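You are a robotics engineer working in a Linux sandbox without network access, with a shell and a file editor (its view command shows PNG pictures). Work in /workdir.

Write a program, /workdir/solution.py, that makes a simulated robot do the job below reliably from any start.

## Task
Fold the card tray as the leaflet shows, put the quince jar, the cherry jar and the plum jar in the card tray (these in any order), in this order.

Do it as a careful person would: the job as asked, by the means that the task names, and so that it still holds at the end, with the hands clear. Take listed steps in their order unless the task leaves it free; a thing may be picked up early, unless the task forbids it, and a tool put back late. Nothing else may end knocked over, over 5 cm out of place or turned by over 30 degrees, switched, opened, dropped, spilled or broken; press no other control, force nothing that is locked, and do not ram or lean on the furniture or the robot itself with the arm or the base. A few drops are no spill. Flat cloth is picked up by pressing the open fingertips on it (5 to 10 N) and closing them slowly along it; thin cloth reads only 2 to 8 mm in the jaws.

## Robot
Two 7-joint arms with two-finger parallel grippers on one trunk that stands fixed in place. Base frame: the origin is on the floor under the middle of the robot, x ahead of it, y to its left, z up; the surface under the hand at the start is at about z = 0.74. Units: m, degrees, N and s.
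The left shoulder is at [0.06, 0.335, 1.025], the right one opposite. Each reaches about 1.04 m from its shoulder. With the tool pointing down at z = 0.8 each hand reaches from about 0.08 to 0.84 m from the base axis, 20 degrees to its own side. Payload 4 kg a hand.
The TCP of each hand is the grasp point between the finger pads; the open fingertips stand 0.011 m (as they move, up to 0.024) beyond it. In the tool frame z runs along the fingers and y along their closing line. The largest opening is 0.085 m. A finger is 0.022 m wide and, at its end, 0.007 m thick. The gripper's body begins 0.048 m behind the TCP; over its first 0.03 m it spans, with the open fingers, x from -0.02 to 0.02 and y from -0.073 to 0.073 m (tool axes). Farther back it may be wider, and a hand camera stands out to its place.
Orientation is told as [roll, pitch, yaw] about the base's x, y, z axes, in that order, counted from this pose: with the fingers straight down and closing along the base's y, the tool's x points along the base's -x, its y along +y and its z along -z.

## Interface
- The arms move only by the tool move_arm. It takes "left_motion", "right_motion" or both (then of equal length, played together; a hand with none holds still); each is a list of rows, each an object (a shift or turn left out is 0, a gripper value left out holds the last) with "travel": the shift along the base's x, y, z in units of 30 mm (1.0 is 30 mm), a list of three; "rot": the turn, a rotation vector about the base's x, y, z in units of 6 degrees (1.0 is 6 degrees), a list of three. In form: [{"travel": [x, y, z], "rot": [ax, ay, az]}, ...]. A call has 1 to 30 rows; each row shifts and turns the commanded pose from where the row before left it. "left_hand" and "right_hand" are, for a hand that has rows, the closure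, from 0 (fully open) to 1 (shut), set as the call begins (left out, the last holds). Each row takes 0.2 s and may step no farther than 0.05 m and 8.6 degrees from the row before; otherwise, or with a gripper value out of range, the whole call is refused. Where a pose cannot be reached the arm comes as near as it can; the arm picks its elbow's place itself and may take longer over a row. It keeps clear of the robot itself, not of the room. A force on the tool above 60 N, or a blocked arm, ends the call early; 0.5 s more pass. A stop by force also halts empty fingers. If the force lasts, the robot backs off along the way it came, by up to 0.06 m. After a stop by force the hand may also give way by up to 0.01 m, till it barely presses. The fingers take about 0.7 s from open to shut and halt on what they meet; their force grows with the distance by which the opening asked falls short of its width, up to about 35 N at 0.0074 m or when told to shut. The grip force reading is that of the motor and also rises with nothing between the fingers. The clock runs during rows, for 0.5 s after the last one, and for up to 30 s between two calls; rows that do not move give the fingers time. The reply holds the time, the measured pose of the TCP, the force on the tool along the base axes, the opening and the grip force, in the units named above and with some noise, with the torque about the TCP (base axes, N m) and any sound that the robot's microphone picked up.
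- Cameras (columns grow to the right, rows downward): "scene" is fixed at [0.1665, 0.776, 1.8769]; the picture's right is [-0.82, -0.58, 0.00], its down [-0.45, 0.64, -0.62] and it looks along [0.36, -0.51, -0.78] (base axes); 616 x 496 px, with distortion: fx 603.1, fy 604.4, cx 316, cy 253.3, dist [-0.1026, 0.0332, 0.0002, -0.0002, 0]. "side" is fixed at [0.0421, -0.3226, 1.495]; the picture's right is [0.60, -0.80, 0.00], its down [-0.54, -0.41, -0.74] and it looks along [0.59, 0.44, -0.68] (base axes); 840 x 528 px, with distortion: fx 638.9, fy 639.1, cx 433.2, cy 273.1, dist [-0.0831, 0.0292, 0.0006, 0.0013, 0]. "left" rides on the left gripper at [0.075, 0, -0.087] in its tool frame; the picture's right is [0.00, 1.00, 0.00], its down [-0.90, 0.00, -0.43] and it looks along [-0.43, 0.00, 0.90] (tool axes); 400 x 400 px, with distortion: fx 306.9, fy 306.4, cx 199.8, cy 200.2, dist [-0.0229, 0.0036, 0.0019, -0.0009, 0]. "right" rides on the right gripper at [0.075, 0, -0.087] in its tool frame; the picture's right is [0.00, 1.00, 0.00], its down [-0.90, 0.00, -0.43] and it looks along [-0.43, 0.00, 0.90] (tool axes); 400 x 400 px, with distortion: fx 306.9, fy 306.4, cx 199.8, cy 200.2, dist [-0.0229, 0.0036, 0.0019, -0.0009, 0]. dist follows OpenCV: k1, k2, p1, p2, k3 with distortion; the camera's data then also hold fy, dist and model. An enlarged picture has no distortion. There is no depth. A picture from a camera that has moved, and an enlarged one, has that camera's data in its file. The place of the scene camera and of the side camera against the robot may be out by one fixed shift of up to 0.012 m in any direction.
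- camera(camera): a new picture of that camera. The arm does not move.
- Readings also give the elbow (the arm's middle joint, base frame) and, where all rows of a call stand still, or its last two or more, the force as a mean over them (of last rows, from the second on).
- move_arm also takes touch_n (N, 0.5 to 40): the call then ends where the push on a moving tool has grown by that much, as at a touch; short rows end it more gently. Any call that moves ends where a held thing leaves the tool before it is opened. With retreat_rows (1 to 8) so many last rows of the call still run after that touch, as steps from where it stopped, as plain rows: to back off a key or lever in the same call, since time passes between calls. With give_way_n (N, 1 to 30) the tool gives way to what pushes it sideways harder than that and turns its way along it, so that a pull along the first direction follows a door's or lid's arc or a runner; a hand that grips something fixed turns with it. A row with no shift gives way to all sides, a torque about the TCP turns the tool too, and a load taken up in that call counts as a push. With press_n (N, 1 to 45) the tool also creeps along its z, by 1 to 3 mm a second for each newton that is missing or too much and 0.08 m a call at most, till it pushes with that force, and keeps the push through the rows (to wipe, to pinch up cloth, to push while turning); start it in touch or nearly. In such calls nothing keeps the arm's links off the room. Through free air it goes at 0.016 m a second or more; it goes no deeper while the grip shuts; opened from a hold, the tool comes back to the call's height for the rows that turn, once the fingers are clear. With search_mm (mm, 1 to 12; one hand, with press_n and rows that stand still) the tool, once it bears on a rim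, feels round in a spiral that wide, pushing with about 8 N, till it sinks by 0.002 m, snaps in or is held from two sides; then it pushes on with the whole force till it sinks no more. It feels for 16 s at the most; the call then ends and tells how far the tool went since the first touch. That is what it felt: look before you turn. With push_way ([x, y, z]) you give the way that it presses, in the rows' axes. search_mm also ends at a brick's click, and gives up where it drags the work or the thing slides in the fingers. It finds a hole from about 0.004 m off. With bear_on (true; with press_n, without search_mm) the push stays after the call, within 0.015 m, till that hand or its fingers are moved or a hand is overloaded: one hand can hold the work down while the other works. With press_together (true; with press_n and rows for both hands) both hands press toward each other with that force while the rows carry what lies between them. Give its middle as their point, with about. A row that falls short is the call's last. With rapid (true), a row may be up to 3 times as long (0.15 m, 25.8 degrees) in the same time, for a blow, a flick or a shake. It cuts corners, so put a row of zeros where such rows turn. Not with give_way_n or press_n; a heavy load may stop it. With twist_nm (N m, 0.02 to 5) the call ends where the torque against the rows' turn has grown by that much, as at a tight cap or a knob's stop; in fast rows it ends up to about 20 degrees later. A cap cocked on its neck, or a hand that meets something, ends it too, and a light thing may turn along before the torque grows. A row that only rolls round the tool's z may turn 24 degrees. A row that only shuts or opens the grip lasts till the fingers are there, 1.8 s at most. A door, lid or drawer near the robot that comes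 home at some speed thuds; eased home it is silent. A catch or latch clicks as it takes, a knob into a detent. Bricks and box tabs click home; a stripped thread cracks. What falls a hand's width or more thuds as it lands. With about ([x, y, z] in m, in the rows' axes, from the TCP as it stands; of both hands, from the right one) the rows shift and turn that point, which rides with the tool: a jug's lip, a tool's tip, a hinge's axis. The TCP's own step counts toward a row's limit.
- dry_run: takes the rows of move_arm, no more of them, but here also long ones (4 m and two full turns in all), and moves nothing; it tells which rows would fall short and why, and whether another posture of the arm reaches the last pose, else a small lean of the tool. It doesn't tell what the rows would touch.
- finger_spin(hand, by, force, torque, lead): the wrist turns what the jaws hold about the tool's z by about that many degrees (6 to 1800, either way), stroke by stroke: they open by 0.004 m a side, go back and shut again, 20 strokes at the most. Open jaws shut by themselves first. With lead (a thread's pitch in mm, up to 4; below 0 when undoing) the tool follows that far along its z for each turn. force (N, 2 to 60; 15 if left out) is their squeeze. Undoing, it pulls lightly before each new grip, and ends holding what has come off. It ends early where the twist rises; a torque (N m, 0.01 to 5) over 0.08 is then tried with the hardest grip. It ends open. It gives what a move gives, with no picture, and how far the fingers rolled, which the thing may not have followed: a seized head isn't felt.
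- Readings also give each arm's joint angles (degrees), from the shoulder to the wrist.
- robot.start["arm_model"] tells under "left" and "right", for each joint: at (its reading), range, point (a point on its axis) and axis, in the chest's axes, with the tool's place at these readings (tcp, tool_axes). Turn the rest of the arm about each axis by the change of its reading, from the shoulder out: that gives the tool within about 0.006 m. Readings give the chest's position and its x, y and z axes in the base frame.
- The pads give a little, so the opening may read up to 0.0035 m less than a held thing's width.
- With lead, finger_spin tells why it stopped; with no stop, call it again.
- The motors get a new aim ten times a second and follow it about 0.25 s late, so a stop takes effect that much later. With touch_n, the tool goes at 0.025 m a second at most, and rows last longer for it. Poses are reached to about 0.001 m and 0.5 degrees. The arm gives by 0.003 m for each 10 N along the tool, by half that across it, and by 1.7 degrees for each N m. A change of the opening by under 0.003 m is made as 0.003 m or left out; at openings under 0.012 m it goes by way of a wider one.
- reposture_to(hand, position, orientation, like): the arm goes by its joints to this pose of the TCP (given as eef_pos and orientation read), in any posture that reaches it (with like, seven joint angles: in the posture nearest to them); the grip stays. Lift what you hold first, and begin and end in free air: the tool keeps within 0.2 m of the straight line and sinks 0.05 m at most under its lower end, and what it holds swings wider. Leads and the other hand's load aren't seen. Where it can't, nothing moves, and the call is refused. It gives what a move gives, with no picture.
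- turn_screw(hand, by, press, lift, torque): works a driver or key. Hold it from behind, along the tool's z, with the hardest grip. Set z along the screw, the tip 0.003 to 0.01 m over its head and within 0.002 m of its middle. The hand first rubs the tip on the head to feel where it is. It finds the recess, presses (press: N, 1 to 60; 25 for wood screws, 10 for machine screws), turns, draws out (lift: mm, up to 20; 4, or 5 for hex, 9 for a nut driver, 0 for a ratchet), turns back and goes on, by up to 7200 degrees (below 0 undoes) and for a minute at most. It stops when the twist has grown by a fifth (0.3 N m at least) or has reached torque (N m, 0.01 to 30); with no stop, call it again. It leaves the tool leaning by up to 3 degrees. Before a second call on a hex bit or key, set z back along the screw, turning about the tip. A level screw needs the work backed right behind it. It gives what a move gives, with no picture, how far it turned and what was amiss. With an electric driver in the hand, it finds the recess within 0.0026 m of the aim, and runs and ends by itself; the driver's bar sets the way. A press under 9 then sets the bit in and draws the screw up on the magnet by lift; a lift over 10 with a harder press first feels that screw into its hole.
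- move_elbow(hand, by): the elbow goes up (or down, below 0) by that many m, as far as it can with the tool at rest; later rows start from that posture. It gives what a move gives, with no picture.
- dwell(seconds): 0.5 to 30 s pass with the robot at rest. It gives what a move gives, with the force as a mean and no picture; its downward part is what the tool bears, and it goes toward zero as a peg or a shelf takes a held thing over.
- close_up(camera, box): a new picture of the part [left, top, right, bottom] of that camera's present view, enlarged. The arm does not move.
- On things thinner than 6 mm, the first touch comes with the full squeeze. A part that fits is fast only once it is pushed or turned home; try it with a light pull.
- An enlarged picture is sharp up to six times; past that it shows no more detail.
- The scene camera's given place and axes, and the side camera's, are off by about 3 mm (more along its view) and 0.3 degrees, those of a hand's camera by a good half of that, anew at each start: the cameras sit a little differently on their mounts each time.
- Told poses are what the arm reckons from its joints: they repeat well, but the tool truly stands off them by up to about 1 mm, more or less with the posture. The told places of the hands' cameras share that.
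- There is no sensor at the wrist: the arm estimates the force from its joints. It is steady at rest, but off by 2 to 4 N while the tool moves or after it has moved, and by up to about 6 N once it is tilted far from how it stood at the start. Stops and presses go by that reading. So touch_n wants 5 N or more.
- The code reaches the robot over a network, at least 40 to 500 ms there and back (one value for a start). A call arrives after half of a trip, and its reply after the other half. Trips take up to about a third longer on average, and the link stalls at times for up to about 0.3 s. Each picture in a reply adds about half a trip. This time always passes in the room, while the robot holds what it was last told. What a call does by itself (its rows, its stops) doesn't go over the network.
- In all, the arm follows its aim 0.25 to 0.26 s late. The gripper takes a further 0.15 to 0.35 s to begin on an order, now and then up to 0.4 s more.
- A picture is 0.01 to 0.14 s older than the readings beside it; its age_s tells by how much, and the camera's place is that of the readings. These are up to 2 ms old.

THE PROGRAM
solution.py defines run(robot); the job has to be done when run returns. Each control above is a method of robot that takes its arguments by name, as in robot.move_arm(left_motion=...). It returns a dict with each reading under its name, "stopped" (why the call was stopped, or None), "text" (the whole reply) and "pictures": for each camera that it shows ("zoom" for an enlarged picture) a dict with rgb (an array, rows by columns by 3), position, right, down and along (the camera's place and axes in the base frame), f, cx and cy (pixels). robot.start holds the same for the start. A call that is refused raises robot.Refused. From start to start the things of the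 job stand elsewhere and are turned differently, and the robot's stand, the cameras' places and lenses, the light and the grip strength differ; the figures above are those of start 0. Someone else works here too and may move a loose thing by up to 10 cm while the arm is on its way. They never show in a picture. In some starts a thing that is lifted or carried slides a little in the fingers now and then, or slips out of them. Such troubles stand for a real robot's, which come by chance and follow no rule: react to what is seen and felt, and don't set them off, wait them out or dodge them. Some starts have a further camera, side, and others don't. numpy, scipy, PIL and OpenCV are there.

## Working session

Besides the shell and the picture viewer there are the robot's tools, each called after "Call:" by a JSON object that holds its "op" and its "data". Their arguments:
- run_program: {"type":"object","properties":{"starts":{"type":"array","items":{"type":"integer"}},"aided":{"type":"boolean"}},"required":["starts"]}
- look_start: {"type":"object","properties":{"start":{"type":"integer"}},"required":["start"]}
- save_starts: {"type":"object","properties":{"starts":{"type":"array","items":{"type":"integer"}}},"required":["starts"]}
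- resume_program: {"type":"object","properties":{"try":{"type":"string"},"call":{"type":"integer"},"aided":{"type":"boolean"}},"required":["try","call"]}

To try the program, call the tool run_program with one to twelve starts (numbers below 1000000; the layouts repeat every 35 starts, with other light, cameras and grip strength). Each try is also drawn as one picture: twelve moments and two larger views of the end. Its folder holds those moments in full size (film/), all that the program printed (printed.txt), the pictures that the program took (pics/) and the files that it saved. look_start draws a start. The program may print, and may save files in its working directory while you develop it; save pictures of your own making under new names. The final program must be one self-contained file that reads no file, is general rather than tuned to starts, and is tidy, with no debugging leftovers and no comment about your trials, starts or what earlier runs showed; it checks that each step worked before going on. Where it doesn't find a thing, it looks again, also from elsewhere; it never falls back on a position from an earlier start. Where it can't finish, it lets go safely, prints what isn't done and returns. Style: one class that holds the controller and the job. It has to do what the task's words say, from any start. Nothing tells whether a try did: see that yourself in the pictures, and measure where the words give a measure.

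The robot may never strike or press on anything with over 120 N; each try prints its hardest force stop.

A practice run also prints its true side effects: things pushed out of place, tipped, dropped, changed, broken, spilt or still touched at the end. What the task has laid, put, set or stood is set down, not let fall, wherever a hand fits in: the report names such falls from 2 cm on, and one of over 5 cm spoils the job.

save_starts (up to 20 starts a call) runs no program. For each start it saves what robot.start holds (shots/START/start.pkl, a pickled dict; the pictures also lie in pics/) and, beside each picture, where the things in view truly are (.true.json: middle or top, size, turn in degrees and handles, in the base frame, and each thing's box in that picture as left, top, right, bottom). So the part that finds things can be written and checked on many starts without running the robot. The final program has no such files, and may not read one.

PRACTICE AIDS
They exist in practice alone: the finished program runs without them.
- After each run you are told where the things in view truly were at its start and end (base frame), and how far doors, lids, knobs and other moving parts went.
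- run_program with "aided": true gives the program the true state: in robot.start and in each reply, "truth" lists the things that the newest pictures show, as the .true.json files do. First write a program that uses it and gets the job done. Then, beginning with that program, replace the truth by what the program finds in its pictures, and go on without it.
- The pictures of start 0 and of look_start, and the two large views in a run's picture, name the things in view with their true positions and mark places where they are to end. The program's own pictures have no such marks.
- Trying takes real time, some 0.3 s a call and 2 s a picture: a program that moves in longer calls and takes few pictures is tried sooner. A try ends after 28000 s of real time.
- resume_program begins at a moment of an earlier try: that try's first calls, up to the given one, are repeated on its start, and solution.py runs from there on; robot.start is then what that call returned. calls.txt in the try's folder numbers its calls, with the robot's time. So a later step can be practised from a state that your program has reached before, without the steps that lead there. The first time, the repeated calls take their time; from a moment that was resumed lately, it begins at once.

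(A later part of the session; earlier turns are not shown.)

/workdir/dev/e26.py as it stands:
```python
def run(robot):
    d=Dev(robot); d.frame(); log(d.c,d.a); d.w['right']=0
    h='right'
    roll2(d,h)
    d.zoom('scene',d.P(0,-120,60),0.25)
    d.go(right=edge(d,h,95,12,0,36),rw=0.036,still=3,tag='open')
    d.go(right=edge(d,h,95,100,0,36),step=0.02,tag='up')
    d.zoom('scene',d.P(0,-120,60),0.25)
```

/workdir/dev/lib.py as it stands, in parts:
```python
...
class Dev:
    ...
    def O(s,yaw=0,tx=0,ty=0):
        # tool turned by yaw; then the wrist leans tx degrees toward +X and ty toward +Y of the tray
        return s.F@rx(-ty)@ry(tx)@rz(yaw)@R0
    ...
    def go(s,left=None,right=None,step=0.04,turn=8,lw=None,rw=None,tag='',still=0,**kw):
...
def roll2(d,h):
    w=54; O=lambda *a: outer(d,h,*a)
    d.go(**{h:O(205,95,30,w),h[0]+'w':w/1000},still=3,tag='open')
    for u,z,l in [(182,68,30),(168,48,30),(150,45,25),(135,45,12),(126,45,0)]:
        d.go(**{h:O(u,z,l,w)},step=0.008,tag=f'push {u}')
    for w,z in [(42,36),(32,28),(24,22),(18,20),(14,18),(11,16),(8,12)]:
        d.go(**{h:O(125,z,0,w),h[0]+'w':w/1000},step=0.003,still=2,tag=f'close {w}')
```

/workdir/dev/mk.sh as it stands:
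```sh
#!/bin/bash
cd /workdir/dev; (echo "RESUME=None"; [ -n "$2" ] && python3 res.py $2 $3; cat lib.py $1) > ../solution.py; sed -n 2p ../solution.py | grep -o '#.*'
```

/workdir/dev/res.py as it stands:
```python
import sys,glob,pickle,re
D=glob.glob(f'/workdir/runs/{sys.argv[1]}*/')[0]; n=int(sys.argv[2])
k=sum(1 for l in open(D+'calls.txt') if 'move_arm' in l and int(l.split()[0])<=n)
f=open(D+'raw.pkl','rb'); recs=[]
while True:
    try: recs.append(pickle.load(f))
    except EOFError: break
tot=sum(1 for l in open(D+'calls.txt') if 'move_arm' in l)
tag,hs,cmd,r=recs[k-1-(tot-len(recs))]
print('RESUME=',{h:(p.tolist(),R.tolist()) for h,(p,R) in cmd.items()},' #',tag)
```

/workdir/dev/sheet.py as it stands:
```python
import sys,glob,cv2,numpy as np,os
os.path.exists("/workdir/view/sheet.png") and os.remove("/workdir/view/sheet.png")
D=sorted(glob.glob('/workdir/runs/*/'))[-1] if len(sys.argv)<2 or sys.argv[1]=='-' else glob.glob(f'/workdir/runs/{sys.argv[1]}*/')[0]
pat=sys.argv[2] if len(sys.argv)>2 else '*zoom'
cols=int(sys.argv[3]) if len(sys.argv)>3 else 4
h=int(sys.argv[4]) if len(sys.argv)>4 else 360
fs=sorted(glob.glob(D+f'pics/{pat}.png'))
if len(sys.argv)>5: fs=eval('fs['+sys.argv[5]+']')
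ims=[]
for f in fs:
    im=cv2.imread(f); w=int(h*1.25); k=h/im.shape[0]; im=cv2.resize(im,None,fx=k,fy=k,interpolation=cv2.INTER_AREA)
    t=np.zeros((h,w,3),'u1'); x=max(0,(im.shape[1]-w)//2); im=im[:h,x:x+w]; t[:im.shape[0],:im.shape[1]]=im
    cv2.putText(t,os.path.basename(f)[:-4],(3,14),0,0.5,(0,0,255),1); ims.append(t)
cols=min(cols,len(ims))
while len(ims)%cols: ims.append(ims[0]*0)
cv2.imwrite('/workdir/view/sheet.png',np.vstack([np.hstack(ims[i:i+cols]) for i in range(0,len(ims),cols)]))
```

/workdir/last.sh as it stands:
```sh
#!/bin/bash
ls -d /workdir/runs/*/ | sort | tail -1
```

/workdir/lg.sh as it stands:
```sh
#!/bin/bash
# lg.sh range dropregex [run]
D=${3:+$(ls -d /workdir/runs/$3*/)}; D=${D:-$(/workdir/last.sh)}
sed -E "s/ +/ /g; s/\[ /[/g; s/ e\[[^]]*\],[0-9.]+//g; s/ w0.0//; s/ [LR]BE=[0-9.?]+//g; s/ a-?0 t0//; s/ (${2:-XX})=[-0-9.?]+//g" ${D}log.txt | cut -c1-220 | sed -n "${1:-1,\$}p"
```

```bash
cd /workdir && ./lg.sh '' 'LWT|LIW|LOW|LFE'; python3 dev/sheet.py - '*zoom' 4 340
```

```text
[0.497 0.081 0.74 ] -9.0
[1] open R tip[-0.6 -181.5 107.8] F[1. -0.6 0.2] w53.6 FW=91.4 BW=90.4 RFE=88.3 ROW=50.3 RWT=54.9 RIW=27.5 |[0 0 1] 
[2] push 182 R tip[-1.8 -158.3 80.7] F[0.7 -1.1 0.3] w53.6 FW=91.4 BW=90.5 RFE=88.3 ROW=50.3 RWT=54.9 RIW=27.5 |[0 0 1] 
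[3] push 168 R tip[-1.2 -144.5 61.2] F[0.4 -2.2 1.2] w54.0 FW=91.5 BW=90.5 RFE=88.4 ROW=51.8 RWT=71.3 RIW=32.9 |[0 0 1] 
[4] push 150 R tip[-1.3 -125.4 55.8] F[0.8 -1.4 2.4] w53.6 FW=91.5 BW=90.5 RFE=88.9 ROW=66.1 RWT=75.7 RIW=34.2 |[0 0 1] 
[5] push 135 R tip[-0.9 -108.5 51.2] F[0.3 -2.2 1.8] w54.0 FW=91.6 BW=90.5 RFE=89.3 ROW=78.6 RWT=74.2 RIW=40.0 |[0 0 1] 
[6] push 126 R tip[-1.2 -99.3 44.3] F[0.3 -1.8 1.7] w54.0 FW=91.3 BW=90.6 RFE=89.6 ROW=88.5 RWT=76.8 RIW=41.4 |[0 0 1] 
[7] close 42 R tip[-1.4 -104.3 35.9] F[1.1 -2.9 2.1] w40.8 FW=91.2 BW=90.3 RFE=89.6 ROW=89.4 RWT=87.9 RIW=45.2 |[0 1 1] 
[8] close 32 R tip[-1.4 -108.5 29.5] F[2.1 -1.4 4.9] w31.6 FW=91.2 BW=90.3 RFE=90.0 ROW=90.4 RWT=98.9 RIW=47.8 |[0 1 1] 
[9] close 24 R tip[-1.4 -111.8 25.6] F[0.5 -1.5 8. ] w23.6 g5 FW=91.2 BW=90.3 RFE=89.9 ROW=90.3 RWT=98.8 RIW=60.3 |[0 1 1] 
[10] close 18 R tip[-1.8 -112.9 25.4] F[-1. -1.3 12.1] w22.3 g14 FW=91.2 BW=90.3 RFE=89.6 ROW=89.1 RWT=97.8 RIW=63.2 |[0 1 1] 
[11] close 14 R tip[-1.8 -113.1 25.4] F[-1.3 1.1 14.1] w22.1 g26 FW=91.2 BW=90.3 RFE=89.6 ROW=89.1 RWT=95.7 RIW=66.1 |[0 1 1] 
[12] close 11 R tip[-1.9 -113.3 25.3] F[-1.1 3. 18.3] w21.6 g26 FW=91.2 BW=90.4 RFE=89.6 ROW=89.1 RWT=94.9 RIW=67.2 |[0 1 1] 
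[13] close 8 R tip[-1.8 -113.5 25.2] F[-2.5 2.6 25. ] w21.6 g26 FW=91.2 BW=90.4 RFE=89.6 ROW=89.1 RWT=94.3 RIW=68.0 |[0 1 1] 
[16] open R tip[-2.2 -116.8 13. ] F[0.1 3.4 3.7] w36.7 FW=91.2 BW=90.3 RFE=89.6 ROW=89.1 RWT=95.4 RIW=66.5 |[0 1 1] 
[17] up R tip[-1.3 -120.2 99.6] F[0.5 0.3 -0.6] w36.4 FW=91.3 BW=90.4 RFE=88.3 ROW=51.2 RWT=57.6 RIW=37.9 |[-1 -3 8] a0 t3 
```

View /workdir/view/sheet.png

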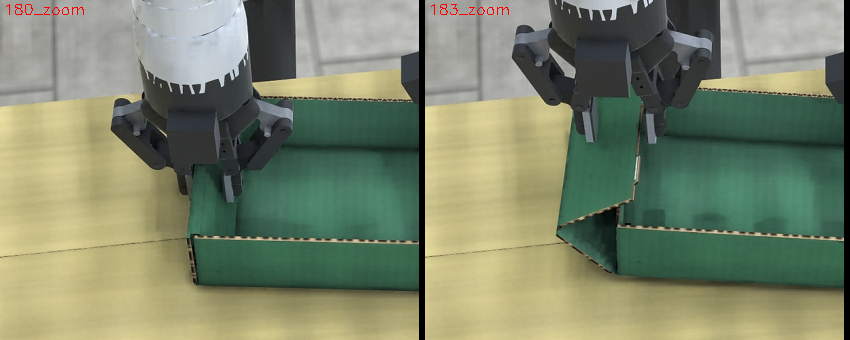

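```bash
cd /workdir && python3 - <<'EOF'
s=open('dev/lib.py').read()
s=s.replace("[(42,36),(32,28),(24,22),(18,20),(14,18),(11,16),(8,12)]:\n        d.go(**{h:O(","[(42,36),(32,32),(24,30),(18,30),(14,31),(11,31),(8,31),(8,26),(8,20),(8,14)]:\n        d.go(**{h:O(")
open('dev/lib.py','w').write(s)
EOF
dev/mk.sh e26.py 041 124
```

```text
# release
```

Call:
{"op": "resume_program", "data": {"try": "041_start20", "call": 124, "aided": true}}

```text
start 20: the program ran to its end; ended at 335 s after 21 calls; force stops 0; side effects: harvest left front ear is still touched; harvest left back ear is still touched; picture: runs/043_start20/film.png
truly, at the start (base frame, m): card tray middle [0.498, 0.08, 0.741], turned -98.0 degrees; quince jar middle [0.54, 0.473, 0.776], turned -148.0 degrees; card tray inside top [0.502, 0.08, 0.743], turned -98.0 degrees; cherry jar middle [0.515, -0.421, 0.776], turned -160.0 degrees; plum jar middle [0.5, -0.311, 0.776], turned -101.0 degrees; card tray front wall middle [0.401, 0.095, 0.741], turned to 0.0 degrees (shut 90.0, open 0.0); card tray left front ear middle [0.424, 0.243, 0.741], turned to 0.0 degrees (shut 90.0, open 0.0); card tray left outer wall middle [0.52, 0.234, 0.741], turned to 0.0 degrees (shut 90.0, open 0.0); card tray right inner wall middle [0.465, -0.141, 0.741], turned to 0.0 degrees (shut 90.0, open 0.0); card tray left wall top middle [0.525, 0.268, 0.741], turned to 0.0 degrees (shut 90.0, open 0.0); card tray right wall top middle [0.47, -0.108, 0.741], turned to 0.0 degrees (shut 90.0, open 0.0); card tray back wall middle [0.595, 0.066, 0.741], turned to 0.0 degrees (shut 90.0, open 0.0); card tray left inner wall middle [0.53, 0.302, 0.741], turned to 0.0 degrees (shut 90.0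, open 0.0); card tray left back ear middle [0.615, 0.215, 0.741], turned to 0.0 degrees (shut 90.0, open 0.0); card tray right outer wall middle [0.475, -0.073, 0.741], turned to 0.0 degrees (shut 90.0, open 0.0); card tray right front ear middle [0.38, -0.054, 0.741], turned to 0.0 degrees (shut 90.0, open 0.0)
truly, at the end (base frame, m): card tray middle [0.496, 0.075, 0.746], turned -99.0 degrees; quince jar middle [0.54, 0.473, 0.776], turned -148.0 degrees; card tray inside top [0.5, 0.075, 0.747], turned -99.0 degrees; cherry jar middle [0.515, -0.421, 0.776], turned -160.0 degrees; plum jar middle [0.5, -0.311, 0.776], turned -101.0 degrees; card tray right inner wall middle [0.476, -0.055, 0.82], turned to 44.7 degrees (shut 90.0, open 0.0); card tray left back ear middle [0.553, 0.193, 0.773], turned to 81.4 degrees (shut 90.0, open 0.0); card tray left front ear middle [0.478, 0.203, 0.772], turned to 84.1 degrees (shut 90.0, open 0.0); card tray left outer wall middle [0.519, 0.223, 0.76], turned to 37.0 degrees (shut 90.0, open 0.0); card tray left wall top middle [0.523, 0.251, 0.78], turned to 1.3 degrees (shut 90.0, open 0.0); card tray left inner wall middle [0.526, 0.268, 0.809], turned to 25.8 degrees (shut 90.0, open 0.0); card tray right wall top middle [0.471, -0.083, 0.803], turned to 57.1 degrees (shut 90.0, open 0.0); card tray right back ear middle [0.515, -0.051, 0.782], turned to 84.3 degrees (shut 90.0, open 0.0); card tray right front ear middle [0.44, -0.039, 0.781], turned to 86.0 degrees (shut 90.0, open 0.0); card tray right outer wall middle [0.474, -0.066, 0.775], turned to 50.7 degrees (shut 90.0, open 0.0); card tray back wall middle [0.564, 0.066, 0.777], turned to 86.5 degrees (shut 90.0, open 0.0)
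truly, parts that move: card tray front wall turns from 90 (shut) to 0 (open) degrees: 0 at the start, 0 to 91.6 on the way, 88.6 at the end; card tray left front ear turns from 90 (shut) to 0 (open) degrees: 0 at the start, 0 to 88.1 on the way, 84.1 at the end; card tray left outer wall turns from 90 (shut) to 0 (open) degrees: 0 at the start, 0 to 38 on the way, 37 at the end; card tray right inner wall turns from 90 (shut) to 0 (open) degrees: 0 at the start, 0 to 78.1 on the way, 44.7 at the end; card tray left wall top turns from 90 (shut) to 0 (open) degrees: 0 at the start, 0 to 1.3 on the way, 1.3 at the end; card tray right wall top turns from 90 (shut) to 0 (open) degrees: 0 at the start, 0 to 98.4 on the way, 57.1 at the end; card tray back wall turns from 90 (shut) to 0 (open) degrees: 0 at the start, 0 to 90.6 on the way, 86.5 at the end; card tray left inner wall turns from 90 (shut) to 0 (open) degrees: 0 at the start, 0 to 25.9 on the way, 25.8 at the end
```

```bash
cd /workdir && ./lg.sh '7,$' 'LWT|LIW|LOW|LFE'; python3 dev/sheet.py - '*zoom' 4 340
```

```text
[6] push 126 R tip[-2.1 -99.7 44.8] F[-0.8 -2. 1.7] w54.0 FW=91.3 BW=90.6 ROW=88.1 RWT=77.0 RIW=41.2 |[-1 0 1] 
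[7] close 42 R tip[-0.9 -103.9 36.2] F[1.2 -0.8 1.5] w42.4 FW=89.8 BW=88.4 ROW=89.0 RWT=87.4 RIW=44.4 |[0 0 1] stopped in row 5 (right hand): the held thing left the tool
[8] close 32 R tip[-0.2 -109.3 32.4] F[0.8 -0.8 3.9] w31.2 FW=89.6 BW=88.1 ROW=89.2 RWT=98.1 RIW=47.4 |[0 0 1] 
[9] close 24 R tip[-0.3 -113.4 29.9] F[0.5 0.8 2.2] w22.8 FW=89.7 BW=88.1 ROW=89.4 RWT=98.4 RIW=59.5 |[0 0 1] stopped in row 3 (right hand): the held thing left the tool
[10] close 18 R tip[-0.1 -115.8 30.2] F[-0. 0.7 0.7] w20.4 g8 FW=89.3 BW=87.1 ROW=89.1 RWT=95.9 RIW=65.8 |[-1 -1 2] 
[11] close 14 R tip[-0.1 -117.2 31.4] F[0.3 2.8 -0.2] w19.6 g16 FW=89.2 BW=86.9 ROW=89.0 RWT=92.0 RIW=71.3 |[-1 -2 2] 
[12] close 11 R tip[-0.2 -118.2 32.1] F[0.6 3.4 0.6] w18.7 g29 FW=89.1 BW=86.9 ROW=89.0 RWT=89.4 RIW=75.0 |[-1 -3 2] 
[13] close 8 R tip[-0.1 -119.4 31.8] F[1.1 4. 1. ] w18.7 g29 FW=89.1 BW=86.9 ROW=89.0 RWT=88.6 RIW=76.1 |[-1 -3 2] 
[14] close 8 R tip[0.1 -119.6 30.5] F[-0.3 -0.1 8.3] w18.7 g28 FW=89.1 BW=86.9 ROW=89.0 RWT=88.2 RIW=76.7 |[0 -4 1] 
[15] close 8 R tip[0.1 -119.6 30.5] F[-3. -3. 19.3] w18.4 g29 FW=89.1 BW=86.9 ROW=89.0 RWT=87.8 RIW=77.3 |[0 -4 1] 
[16] close 8 R tip[0.2 -119.6 30.4] F[-4.8 -5.8 31.8] w18.4 g29 FW=88.7 BW=86.7 ROW=89.0 RWT=87.3 RIW=77.9 |[0 -4 1] 
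[19] open R tip[-0. -120.3 12.1] F[2.5 0.6 1.1] w36.4 FW=88.6 BW=86.5 ROW=88.9 RWT=88.4 RIW=73.6 |[0 -4 1] 
[20] up R tip[0.3 -120.8 100.5] F[2.1 -0.5 -0.7] w36.4 FW=88.6 BW=86.5 ROW=50.7 RWT=57.1 RIW=44.7 |[0 -6 6] a0 t2 
```

View /workdir/view/sheet.png

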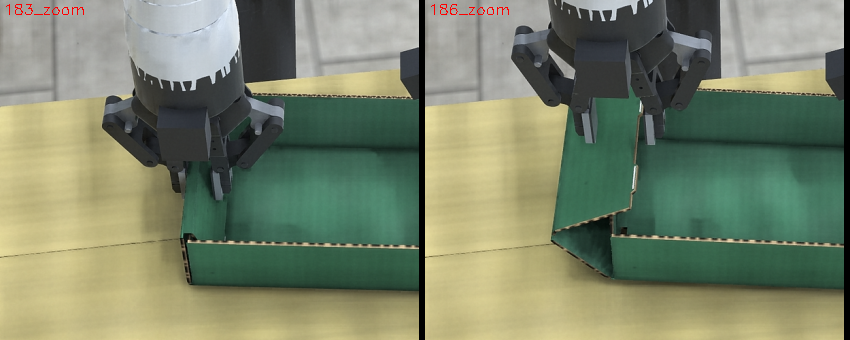

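```bash
cd /workdir; ls; ls dev; cat dev/lib.py
```

```text
dev
geo.py
last.sh
lg.sh
pics
runs
shots
solution.py
start0
view
e1.py
e10.py
e11.py
e12.py
e13.py
e14.py
e15.py
e16.py
e17.py
e18.py
e19.py
e2.py
e20.py
e21.py
e22.py
e23.py
e24.py
e25.py
e26.py
e3.py
e4.py
e5.py
e6.py
e7.py
e8.py
e9.py
fitk.py
handview.py
kin.py
lib.py
mk.sh
ortho.py
res.py
sheet.py
import numpy as np, cv2, pickle
from scipy.spatial.transform import Rotation as Rot
np.set_printoptions(precision=4, suppress=True, linewidth=200)
R0=np.diag([-1.,1.,-1.])
def rx(a): return Rot.from_euler('x',a,degrees=True).as_matrix()
def ry(a): return Rot.from_euler('y',a,degrees=True).as_matrix()
def rz(a): return Rot.from_euler('z',a,degrees=True).as_matrix()
def ori(rpy): return Rot.from_euler('xyz',rpy,degrees=True).as_matrix()@R0
def rpy(R): return Rot.from_matrix(R@R0).as_euler('xyz',degrees=True)
TABLE=0.74
MODEL={'left': {'at': [4.65, 19.76, -31.54, 86.43, 10.46, 76.78, 142.94], 'range': [[-175.0, 175.0], [-126.0, 126.0], [-175.0, 175.0], [2.0, 145.0], [-175.0, 175.0], [-117.0, 117.0], [-175.0, 175.0]], 'point': [[0.06, 0.33, -0.1284], [0.0604, 0.3354, 0.0], [0.1319, 0.3359, 0.198], [0.1992, 0.325, 0.3971], [0.3574, 0.1975, 0.3505], [0.4396, 0.1351, 0.3262], [0.4394, 0.135, 0.1588]], 'axis': [[0.0, 0.0, -1.0], [0.0811, 0.9967, 0.0], [0.337, -0.0274, 0.9411], [0.5599, 0.8095, -0.1769], [0.7765, -0.5871, -0.229], [0.6031, 0.7977, -0.0001], [-0.0003, 0.0001, -1.0]], 'slides': [False, False, False, False, False, False, False], 'tcp': [0.4394, 0.135, 0.0167], 'tool_axes': [[-1.0, 0.0006, 0.0003], [0.0006, 1.0, 0.0001], [-0.0003, 0.0001, -1.0]]}, 'right': {'at': [-28.03, 30.6, -66.24, 82.12, 28.14, 85.09, 142.43], 'range': [[-175.0, 175.0], [-126.0, 126.0], [-175.0, 175.0], [2.0, 145.0], [-175.0, 175.0], [-117.0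, 117.0], [-175.0, 175.0]], 'point': [[0.06, -0.33, -0.1284], [0.0575, -0.3347, 0.0], [0.149, -0.3907, 0.1811], [0.2403, -0.4364, 0.3651], [0.402, -0.3055, 0.3503], [0.4856, -0.2411, 0.3413], [0.4861, -0.2416, 0.1739]], 'axis': [[0.0, 0.0, 1.0], [0.4699, 0.8827, 0.0], [-0.4494, 0.2392, -0.8607], [-0.506, 0.7259, 0.4659], [-0.7909, -0.606, 0.0851], [-0.6085, 0.7935, -0.0045], [-0.0031, 0.0033, 1.0]], 'slides': [False, False, False, False, False, False, False], 'tcp': [0.4865, -0.242, 0.0318], 'tool_axes': [[-1.0, 0.0016, -0.0032], [0.0016, 1.0, -0.0033], [0.0031, -0.0033, -1.0]]}}
def log(*a):
    with open('log.txt','a') as f: print(*a,file=f)
def tipz(w):
    # how far the fingertips stand beyond the TCP at opening w
    return np.interp(w,[0,0.02,0.04,0.06,0.075,0.085],[0.024,0.0237,0.022,0.0185,0.0145,0.011])+0.0007
class Dev:
    def __init__(s,robot):
        s.r=robot; s.last=robot.start; s.T={}; s.cmd={}; s.w={}
        s.sync(); s.note(robot.start)
        for h in('left','right'): s.w[h]=s.last[h+'_grip_width']
        if RESUME: s.cmd={h:(np.array(p),np.array(R)) for h,(p,R) in RESUME.items()}
    def meas(s,h): return np.array(s.last[h+'_eef_pos']),ori(s.last[h+'_orientation'])
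    def sync(s,hs=('left','right')):
        for h in hs: s.cmd[h]=s.meas(h)
    def note(s,r):
        t=r.get('truth')
        if t:
            if isinstance(t,dict): t=t['things']
            s.fresh=set()
            for x in t: s.T[x['name']]=x; s.fresh.add(x['name'])
    def angles(s):
        out=[]
        for n in ['front wall','back wall','left front ear','left back ear','right front ear','right back ear','left outer wall','left wall top','left inner wall','right outer wall','right wall top','right inner wall']:
            x=s.T.get('card tray '+n)
            ab=''.join(w[0] for w in n.split()).upper()
            if x and abs(x['now'])>0.6: out.append(f"{ab}={x['now']:.1f}"+('' if 'card tray '+n in s.fresh else '?'))
        t=s.T.get('card tray')
        if t: out.append(f"|{np.round(s.loc(np.array(t['centre']))).astype(int)} a{(t['yaw']%180)-90-s.a:.0f} t{t['tilt']}")
        return ' '.join(out)
    def frame(s):
        # tray frame: X across (away from the robot), Y along (to the left), origin on the table
        T=s.T; c=np.array(T['card tray']['centre']); a=T['card tray']['yaw']
        pts=[];loc=[]
        for n,l in [('left outer wall',(0,-123.3)),('right outer wall',(0,123.3)),('front wall',(66.5,0)),('back wall',(-66.5,0))]:
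            pass
        a=(a%180)-90
        for A,B,k in [('left inner wall','right inner wall','pivot')]:
            if 'card tray '+A in s.fresh and 'card tray '+B in s.fresh:
                d=np.array(T['card tray '+A][k])-np.array(T['card tray '+B][k])
                if np.linalg.norm(d)>0.38: a=(np.degrees(np.arctan2(d[1],d[0]))%180)-90
        s.c=np.array([c[0],c[1],TABLE]); s.a=a; s.F=rz(a)
    def P(s,x,y,z): return s.c+s.F@np.array([x,y,z])/1000
    def loc(s,p): return s.F.T@(p-s.c)*1000
    def O(s,yaw=0,tx=0,ty=0):
        # tool turned by yaw; then the wrist leans tx degrees toward +X and ty toward +Y of the tray
        return s.F@rx(-ty)@ry(tx)@rz(yaw)@R0
    def tip(s,h,p,R,off=(0,0)):
        return (p-R@np.array([off[0]/1000,off[1]/1000,tipz(s.w[h])]),R)
    def jac(s,h):
        m=MODEL[h]; R=np.eye(3); t=np.zeros(3); pts=[];axs=[]
        for p,a,dq in zip(np.array(m['point']),np.array(m['axis']),np.radians(np.array(s.last[h+'_joint angles'])-m['at'])):
            pts.append(R@p+t); axs.append(R@a)
            Q=Rot.from_rotvec(a/np.linalg.norm(a)*dq).as_matrix(); t=t+R@(p-Q@p); R=R@Q
        tcp=R@np.array(m['tcp'])+t; pts=np.array(pts);axs=np.array(axs)
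        return np.vstack([np.cross(axs,tcp-pts).T,axs.T])
    def load(s,h,pose,push):
        # pose to command so that the tool stands at pose while it pushes with push (tray axes)
        p,R=pose; F=-s.F@np.array(push,float); z=R[:,2]; w=np.r_[F,np.cross(z*tipz(s.w[h]),F)]
        J=s.jac(h); e=J@((J.T@w)/np.array([1500,1000,900,1600,400,400,1500]))
        e[:3]+=0.00026*z*(z@F)+0.00011*(F-z*(z@F)); e[3:]+=0.008*w[3:]
        return p-e[:3],Rot.from_rotvec(-e[3:]).as_matrix()@R
    def where(s,h,off=(0,0)):
        p,R=s.meas(h); return s.loc(p+R@np.array([off[0]/1000,off[1]/1000,tipz(s.last[h+'_grip_width'])]))
    def dense(s,h,wps,step,turn):
        p,R=s.cmd[h]; out=[]
        for q,Q in wps:
            rv=Rot.from_matrix(Q@R.T).as_rotvec()
            n=max(1,int(np.ceil(max(np.linalg.norm(q-p)/step,np.degrees(np.linalg.norm(rv))/turn)-1e-6)))
            for i in range(1,n+1): out.append((p+(q-p)*i/n,Rot.from_rotvec(rv*i/n).as_matrix()@R))
            p,R=q,Q
        return out
    def go(s,left=None,right=None,step=0.04,turn=8,lw=None,rw=None,tag='',still=0,**kw):
        paths={}
        for h,w,g in(('left',left,lw),('right',right,rw)):
            if w is None and g is not None: w=[s.cmd[h]]
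            if w is not None:
                if isinstance(w,tuple): w=[w]
                paths[h]=s.dense(h,w,step,turn)
            if g is not None: s.w[h]=g
        n=max(map(len,paths.values()))+still
        for h in paths: paths[h]+= [paths[h][-1]]*(n-len(paths[h]))
        for i in range(0,n,30):
            a=dict(kw)
            for h,g in(('left',lw),('right',rw)):
                if h not in paths: continue
                rows=[];p,R=s.cmd[h]
                for q,Q in paths[h][i:i+30]:
                    rows.append({'travel':((q-p)/0.03).tolist(),'rot':(np.degrees(Rot.from_matrix(Q@R.T).as_rotvec())/6).tolist()}); p,R=q,Q
                a[h+'_motion']=rows; s.cmd[h]=(p,R)
                if g is not None: a[h+'_hand']=float(np.clip(1-g/0.085,0,1))
            r=s.r.move_arm(**a); s.last=r; s.note(r); s.n=getattr(s,'n',0)+1
            s.show(tag,paths)
            with open('raw.pkl','ab') as f: pickle.dump((tag,list(paths),dict(s.cmd),{k:v for k,v in r.items() if k not in('pictures','text')}),f)
            short=[h for h in paths if h+' hand out of reach' in r['text']]
            if r['stopped'] or 'press_n' in kw or 'give_way_n' in kw:
                s.sync(paths)
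            s.sync(short)
            if short: raise SystemError('short')
            if r['stopped']: break
        return r
    def show(s,tag,hs=('left','right')):
        r=s.last; o=f"[{getattr(s,'n',0)}] {tag} "
        for h in hs:
            p,R=s.meas(h); e=s.F.T@(p-s.cmd[h][0])*1000; er=np.degrees(Rot.from_matrix(R@s.cmd[h][1].T).magnitude())
            o+=f"{h[0].upper()} tip{np.round(s.where(h),1)} e{np.round(e,1)},{er:.1f} F{np.round(s.F.T@np.array(r[h+'_contact_force']),1)} w{r[h+'_grip_width']*1000:.1f} "+(f"g{r[h+'_gripper_force']:.0f} " if r[h+'_gripper_force']>3 and r[h+'_grip_width']>0.003 else '')
        extra=[l for l in r['text'].split('\n') if not l.startswith(('left_','right_','time_s','chest','left joints','right joints','stopped in'))]
        log(o,s.angles(),(r['stopped'] or '').split(';')[0].replace('the force on the tool changed by as much as was asked','touch'),*extra)
    def zoom(s,cam,p,size):
        if not hasattr(s,'cams'): s.cams=dict(s.r.start['pictures'])
        if cam not in s.cams or cam in('left','right'):
            s.cams[cam]=s.r.camera(camera=cam)['pictures'][cam]; s.n=getattr(s,'n',0)+1
        c=s.cams[cam]
        d=p-np.array(c['position']); z=d@c['along']; u=c['cx']+c['f']*(d@c['right'])/z; v=c['cy']+c['f']*(d@c['down'])/z
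        h=size*c['f']/z/2; H,W=c['rgb'].shape[:2]; k=W/H
        s.n=getattr(s,'n',0)+1
        r=s.r.close_up(camera=cam,box=[int(max(0,u-h*k)),int(max(0,v-h)),int(min(W,u+h*k)),int(min(H,v+h))]); s.note(r); return r

def cs(a): return np.cos(np.radians(a)),np.sin(np.radians(a))
SY={'left':1,'right':-1}; OTHER={'left':'right','right':'left'}

def park(d,h):
    d.go(**{h:d.tip(h,d.P(-30,SY[h]*300,220),d.O())},tag='park')
class Holder:
    def __init__(s,d,h,x,y,tilt=30,yaw=0,tx=0,over=True):
        s.d=d; s.h=h; R=d.O(yaw,tx,SY[h]*tilt); d.w[h]=0; s.x=x; s.y=y; s.R=R
        d.go(**{h:[d.tip(h,d.P(x,y,100),R)]*over+[d.tip(h,d.P(x,y,14),R)],h[0]+'w':0},tag='hold over')
        s.pose=d.tip(h,d.P(x,y,2.6+7*np.sin(np.radians(tilt))),R)
    def at(s,fx,fy,fz): return s.d.load(s.h,s.pose,(fx,fy,-fz))
    def press(s,fz,fx=0,fy=0): s.d.go(**{s.h:[s.pose,s.at(fx,fy,fz)]},step=0.005,still=1,tag='hold')
    def off(s,z=100): s.d.go(**{s.h:[s.pose]},step=0.008,tag='unload'); s.d.go(**{s.h:[s.d.tip(s.h,s.d.P(s.x,s.y,z),s.R)]},tag='hold off')
def lever(d,H,h,sx,Y,top=48,N=12,th0=0):
    R=d.O(0,0,0); d.w[h]=0
    T=lambda x,z: d.tip(h,d.P(sx*(x+11),Y,z),R)
    c0,s0=cs(th0); x0=66.5+63.5*c0; z0=63.5*s0; m=max(0,z0-6)
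    L=np.hypot(x0+66.5,z0); a0=np.degrees(np.arctan2(z0,x0+66.5))
    d.go(**{h:[T(x0+7,110),T(x0+7,10)],h[0]+'w':0},tag='lever over')
    if th0==0: d.go(**{h:d.load(h,T(x0+4,0),(0,0,-3))},step=0.004,tag='table')
    def arc(a,n=N,dn=0,gap=0):
        c,s=cs(a+a0); t=2.2*min(1,a/15)
        return d.load(h,T(-66.5+(L-0.5+gap)*c,L*s-m),(sx*(-n*c-t*s),0,-n*s+t*c-dn))
    d.go(**{h:arc(0,N,3*(th0==0)),H.h:H.at(sx*N*0.4,0,35)},step=0.004,still=1,tag='preload')
    d.go(**{h:[arc(a) for a in np.linspace(0,15,11)]},step=0.006,tag='arc')
    d.go(**{h:[arc(a) for a in np.linspace(15,top,15)]},step=0.01,tag='arc')
    d.go(**{h:[arc(a) for a in np.linspace(top,20,15)]},step=0.01,tag='arc back')
    d.go(**{h:[arc(20,0,0,15)],H.h:H.at(0,0,20)},step=0.005,tag='off')
    d.go(**{h:[T(150,130)]},tag='up')
    d.go(**{H.h:[H.pose,d.tip(H.h,d.P(H.x,H.y,35),H.R)]},step=0.004,tag='rock')
def wall(d,H,sx,h,Y,th0=20,top=133,back=0.006,wait=0):
    R=d.O(0,0,0); d.w[h]=0
    T=lambda x,z: d.tip(h,d.P(sx*(x+11),Y,z),R)
    def push(a,f=1):
        c,s=cs(a)
        if a<90: return d.load(h,T(66.5+63.5*c+1.5*s,63.5*s-13),(-sx*f*0.39/(0.0635*s+0.02*c),0,0))
        return d.load(h,T(66.5+50*c+1.5*s,1.5+50*s),(-sx*7*s*f,0,7*c*f))
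    d.go(**{h:[T(136,110),T(136,max(4,63.5*cs(th0)[1]-13))],h[0]+'w':0},tag='wall over')
    d.go(**{h:[push(a) for a in np.linspace(th0,60,9)]},step=0.008,tag='push')
    d.go(**{h:[push(a) for a in np.linspace(60,top,12)]},step=0.008,still=1+wait,tag='push')
    d.go(**{h:[push(a,(a-85)/(top-85)) for a in np.linspace(top,85,9)]+[T(80,52)]},step=back,tag='back')
    d.go(**{h:[T(84,110)]},tag='up')
def ear(d,sx,h,top=142,r=44,z=35):
    sy=SY[h]; R=d.O(0,0,0); d.w[h]=0
    def at(a,z=z,gap=0):
        c,s=cs(a)
        x=66.5-r*s+1.5*c+11*np.clip(c*4,-1,1)+gap*c; y=120+r*c+1.5*s+12.5*np.clip(s*4,-1,1)+gap*s
        return d.tip(h,d.P(sx*x,sy*y,z),R)
    d.go(**{h:[at(0,110,20),at(0,z,20)]},tag='ear over')
    d.go(**{h:[at(a) for a in np.linspace(0,60,8)]},step=0.01,tag='ear push')
    d.go(**{h:[at(a) for a in np.linspace(60,top,10)]},step=0.01,still=18,tag='ear push')
    d.go(**{h:[at(a) for a in np.linspace(top,80,10)]+[at(75,z,5)]},step=0.006,tag='ear back')
    d.go(**{h:[at(75,110,5)]},tag='ear up')
def ang(d,n): return d.T['card tray '+n]['now']
def repush(d,sx,h,Y,top,wait,th0=60):
    R=d.O(0,0,0); d.w[h]=0
    T=lambda x,z: d.tip(h,d.P(sx*(x+11),Y,z),R)
    def push(a,f=1):
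        c,s=cs(a)
        if a<90: return d.load(h,T(66.5+63.5*c+1.5*s,63.5*s-13),(-sx*f*0.39/(0.0635*s+0.02*c),0,0))
        return d.load(h,T(66.5+50*c+1.5*s,1.5+50*s),(-sx*7*s*f,0,7*c*f))
    d.go(**{h:[T(105,110),T(105,45)]},tag='over')
    d.go(**{h:[push(a) for a in np.linspace(th0,top,12)]},step=0.01,tag='push')
    for i in range(3):
        d.last=d.r.dwell(seconds=wait/3); d.show('dwell',[h])
    d.go(**{h:[push(a,(a-85)/(top-85)) for a in np.linspace(top,85,9)]+[T(80,52),T(100,52)]},step=0.008,tag='back')
    d.go(**{h:[T(105,110)]},tag='up')
def curl(d,h,X=34,N=12,top=60):
    sy=SY[h]; R=d.O(); d.w[h]=0
    T=lambda u,z: d.tip(h,d.P(X,sy*(u+7),z),R)
    d.go(**{h:[T(268,100),T(265,10)],h[0]+'w':0},tag='flap over')
    d.go(**{h:d.load(h,T(261,0),(0,0,-3))},step=0.004,tag='table')
    def arc(a,n=N,dn=0,gap=0):
        c,s=cs(a); t=2.2*min(1,a/30); L=66.5+gap
        return d.load(h,T(190+L*c,L*s),(0,sy*(-n*c-t*s),-n*s+t*c-dn))
    d.go(**{h:arc(0,N,3)},step=0.004,tag='preload')
    d.go(**{h:[arc(a) for a in np.linspace(0,top,15)]},step=0.007,still=10,tag='curl')
    d.go(**{h:[arc(top,3),arc(40,0,0,3),arc(30,0,0,20)]},step=0.008,tag='off')
def raise_end(d,h):
    sy=SY[h]; R=d.O(); w=0.046; d.w[h]=w
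    B=lambda u,z: d.tip(h,d.P(0,sy*(u+7+w*500),z),R)
    d.go(**{h:[B(275,40)],h[0]+'w':w},still=3,tag='again')
    d.go(**{h:[B(266,4)]},step=0.008,tag='again')
    def A(p):
        c,s=cs(p); return B(195.5+66*c,1.4+66*s-np.interp(p,[15,80],[14,22]))
    d.go(**{h:[A(p) for p in np.linspace(15,80,10)]},step=0.01,tag='curl')
    def up(a):
        c,s=cs(a); r=np.interp(a,[27,50],[94,90]); return B(123.3+r*c,1.4+r*s)
    d.go(**{h:[up(a) for a in np.linspace(27,118,18)]},step=0.012,tag='up')
    def over(b,r=44):
        c,s=cs(b); return B(121-r*s+1.4*c,66+r*c+1.4*s)
    d.go(**{h:[over(b) for b in np.linspace(75,88,3)]},step=0.01,tag='over')
def pull(d,h):
    sy=SY[h]; R=d.O(-90); d.w[h]=0.085
    T=lambda z: d.tip(h,d.P(0,sy*125,z),R)
    d.go(**{h:[T(110)],h[0]+'w':0.085},tag='pull over')
    d.go(**{h:[T(75)]},step=0.01,tag='pull over')
    d.go(**{h:[d.load(h,T(66),(0,0,-8))]},step=0.004,tag='pull press')
    for w in(70,58,48):
        d.w[h]=w/1000
        d.go(**{h:[d.load(h,T(np.interp(w,[48,85],[60,66])),(0,0,-10))],h[0]+'w':w/1000},still=2,tag='pull')
def edge(d,h,u,z,lean=0,w=0,X=0):
    d.w[h]=w/1000; sy=SY[h]
    return d.tip(h,d.P(X,sy*u,z),d.O(0,0,sy*lean),off=(0,-sy*(w/2+7)))
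def raise2(d,h):
    E=lambda *a: edge(d,h,*a)
    d.go(**{h:[E(268,45,35)]},tag='again'); d.go(**{h:[E(258,11,35)]},step=0.01,tag='again')
    d.go(**{h:[E(234,11,35)]},step=0.006,tag='under')
    def up(a,gap=0):
        c,s=cs(a); r=np.interp(a,[5,45,110],[111,105,102]); return E(123.3+r*c+gap,1.4+r*s,np.interp(a,[40,110],[35,5]))
    for a0,a1 in((5,45),(45,65),(65,85),(85,100),(100,116)):
        d.go(**{h:[up(a) for a in np.linspace(a0,a1,5)[1:]]},step=0.012,tag=f'up {a1}',still=15*(a1>110))
    d.go(**{h:[up(a) for a in np.linspace(116,65,10)[1:]]+[up(60,25)]},step=0.012,tag='back')
    d.go(**{h:[E(210,160,0)]},tag='clear')
def reraise(d,h):
    E=lambda *a: edge(d,h,*a)
    def pol(r,a,lean):
        c,s=cs(a); return E(123.3+r*c,1.4+r*s,lean)
    up=lambda a: pol(np.interp(a,[5,45,110],[111,105,102]),a,np.interp(a,[40,110],[35,5]))
    d.go(**{h:[E(270,140,20),E(270,30,35),up(15)]},tag='again')
    d.go(**{h:[up(a) for a in np.linspace(20,90,12)]},step=0.015,tag='up')
    d.go(**{h:[pol(92,88,10)]},step=0.006,tag='slide')
    d.go(**{h:[pol(80,86,5)]},step=0.006,tag='slide')
    d.go(**{h:[pol(80,93,0)]},step=0.006,tag='up')
    assert ang(d,h+' outer wall')>70
def pull2(d,h,bear=24):
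    sy=SY[h]; R=d.O(90*sy); d.w[h]=0.085
    T=lambda u,z: d.tip(h,d.P(0,sy*u,z),R)
    d.go(**{h:[T(80,160),T(80,85)],h[0]+'w':0.085},tag='pull over')
    d.go(**{h:[T(131,80)]},step=0.015,tag='pull over')
    d.go(**{h:[d.load(h,T(131,67),(0,0,-8))]},step=0.004,tag='pull press')
    d.go(**{h:[d.load(h,T(121,67),(0,-sy*2,-10))]},step=0.004,tag='pull in')
    for w in(72,60,50):
        d.w[h]=w/1000
        d.go(**{h:[d.load(h,T(121,np.interp(w,[48,85],[59,67])),(0,0,-12))],h[0]+'w':w/1000},still=2,tag='pull')
    d.go(**{h:[d.load(h,T(121,59),(0,0,-bear))]},step=0.003,tag='bear')
    assert abs(d.last[h+'_contact_force'][2])>12
def crease(d,h,top=62):
    sy=SY[h]
    def at(t,F=8):
        c,s=cs(t); return d.load(h,edge(d,h,122.2-17.5*s,64.4+17.5*c),(0,-sy*F*c,-F*s))
    for t in np.linspace(15,top,5):
        d.go(**{h:at(t,min(8,t/4))},step=0.003,tag=f'crease {t:.0f}')
def roll(d,h):
    sy=SY[h]
    Q=lambda u,z,w: edge(d,h,u-w-7,z,0,w)
    d.go(**{h:[edge(d,h,100,75)]},step=0.004,tag='slide')
    d.go(**{h:Q(128,76,46),h[0]+'w':0.046},step=0.004,still=3,tag='open')
    for u,z in [(128,68),(128,60),(126,50),(125,40),(125,30)]:
        d.go(**{h:Q(u,z,46)},step=0.005,tag=f'down {z}')
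    for w,z in [(38,27),(30,24),(24,22),(18,20),(14,18),(11,16),(8,12),(8,6)]:
        d.go(**{h:Q(125,z,w),h[0]+'w':w/1000},step=0.003,still=2,tag=f'close {w}')

def top(d,h):
    sy=SY[h]
    for e,z,H,F in ((109,70,5,12),(108,68,4,15),(108,66.5,3,18),(108,65.8,1,24)):
        d.go(**{h:d.load(h,edge(d,h,e,z),(0,-sy*H,-F))},step=0.003,tag=f'top {F}',still=15*(F>20))
    d.go(**{h:[edge(d,h,108,68),edge(d,h,112,74),edge(d,h,135,78),edge(d,h,175,75),edge(d,h,190,110)]},step=0.006,tag='release')
def outer(d,h,u,z,lean,w,X=0):
    d.w[h]=w/1000; sy=SY[h]
    return d.tip(h,d.P(X,sy*u,z),d.O(0,0,sy*lean),off=(0,sy*w/2))
def roll2(d,h):
    w=54; O=lambda *a: outer(d,h,*a)
    d.go(**{h:O(205,95,30,w),h[0]+'w':w/1000},still=3,tag='open')
    for u,z,l in [(182,68,30),(168,48,30),(150,45,25),(135,45,12),(126,45,0)]:
        d.go(**{h:O(u,z,l,w)},step=0.008,tag=f'push {u}')
    for w,z in [(42,36),(32,32),(24,30),(18,30),(14,31),(11,31),(8,31),(8,26),(8,20),(8,14)]:
        d.go(**{h:O(125,z,0,w),h[0]+'w':w/1000},step=0.003,still=2,tag=f'close {w}')
```

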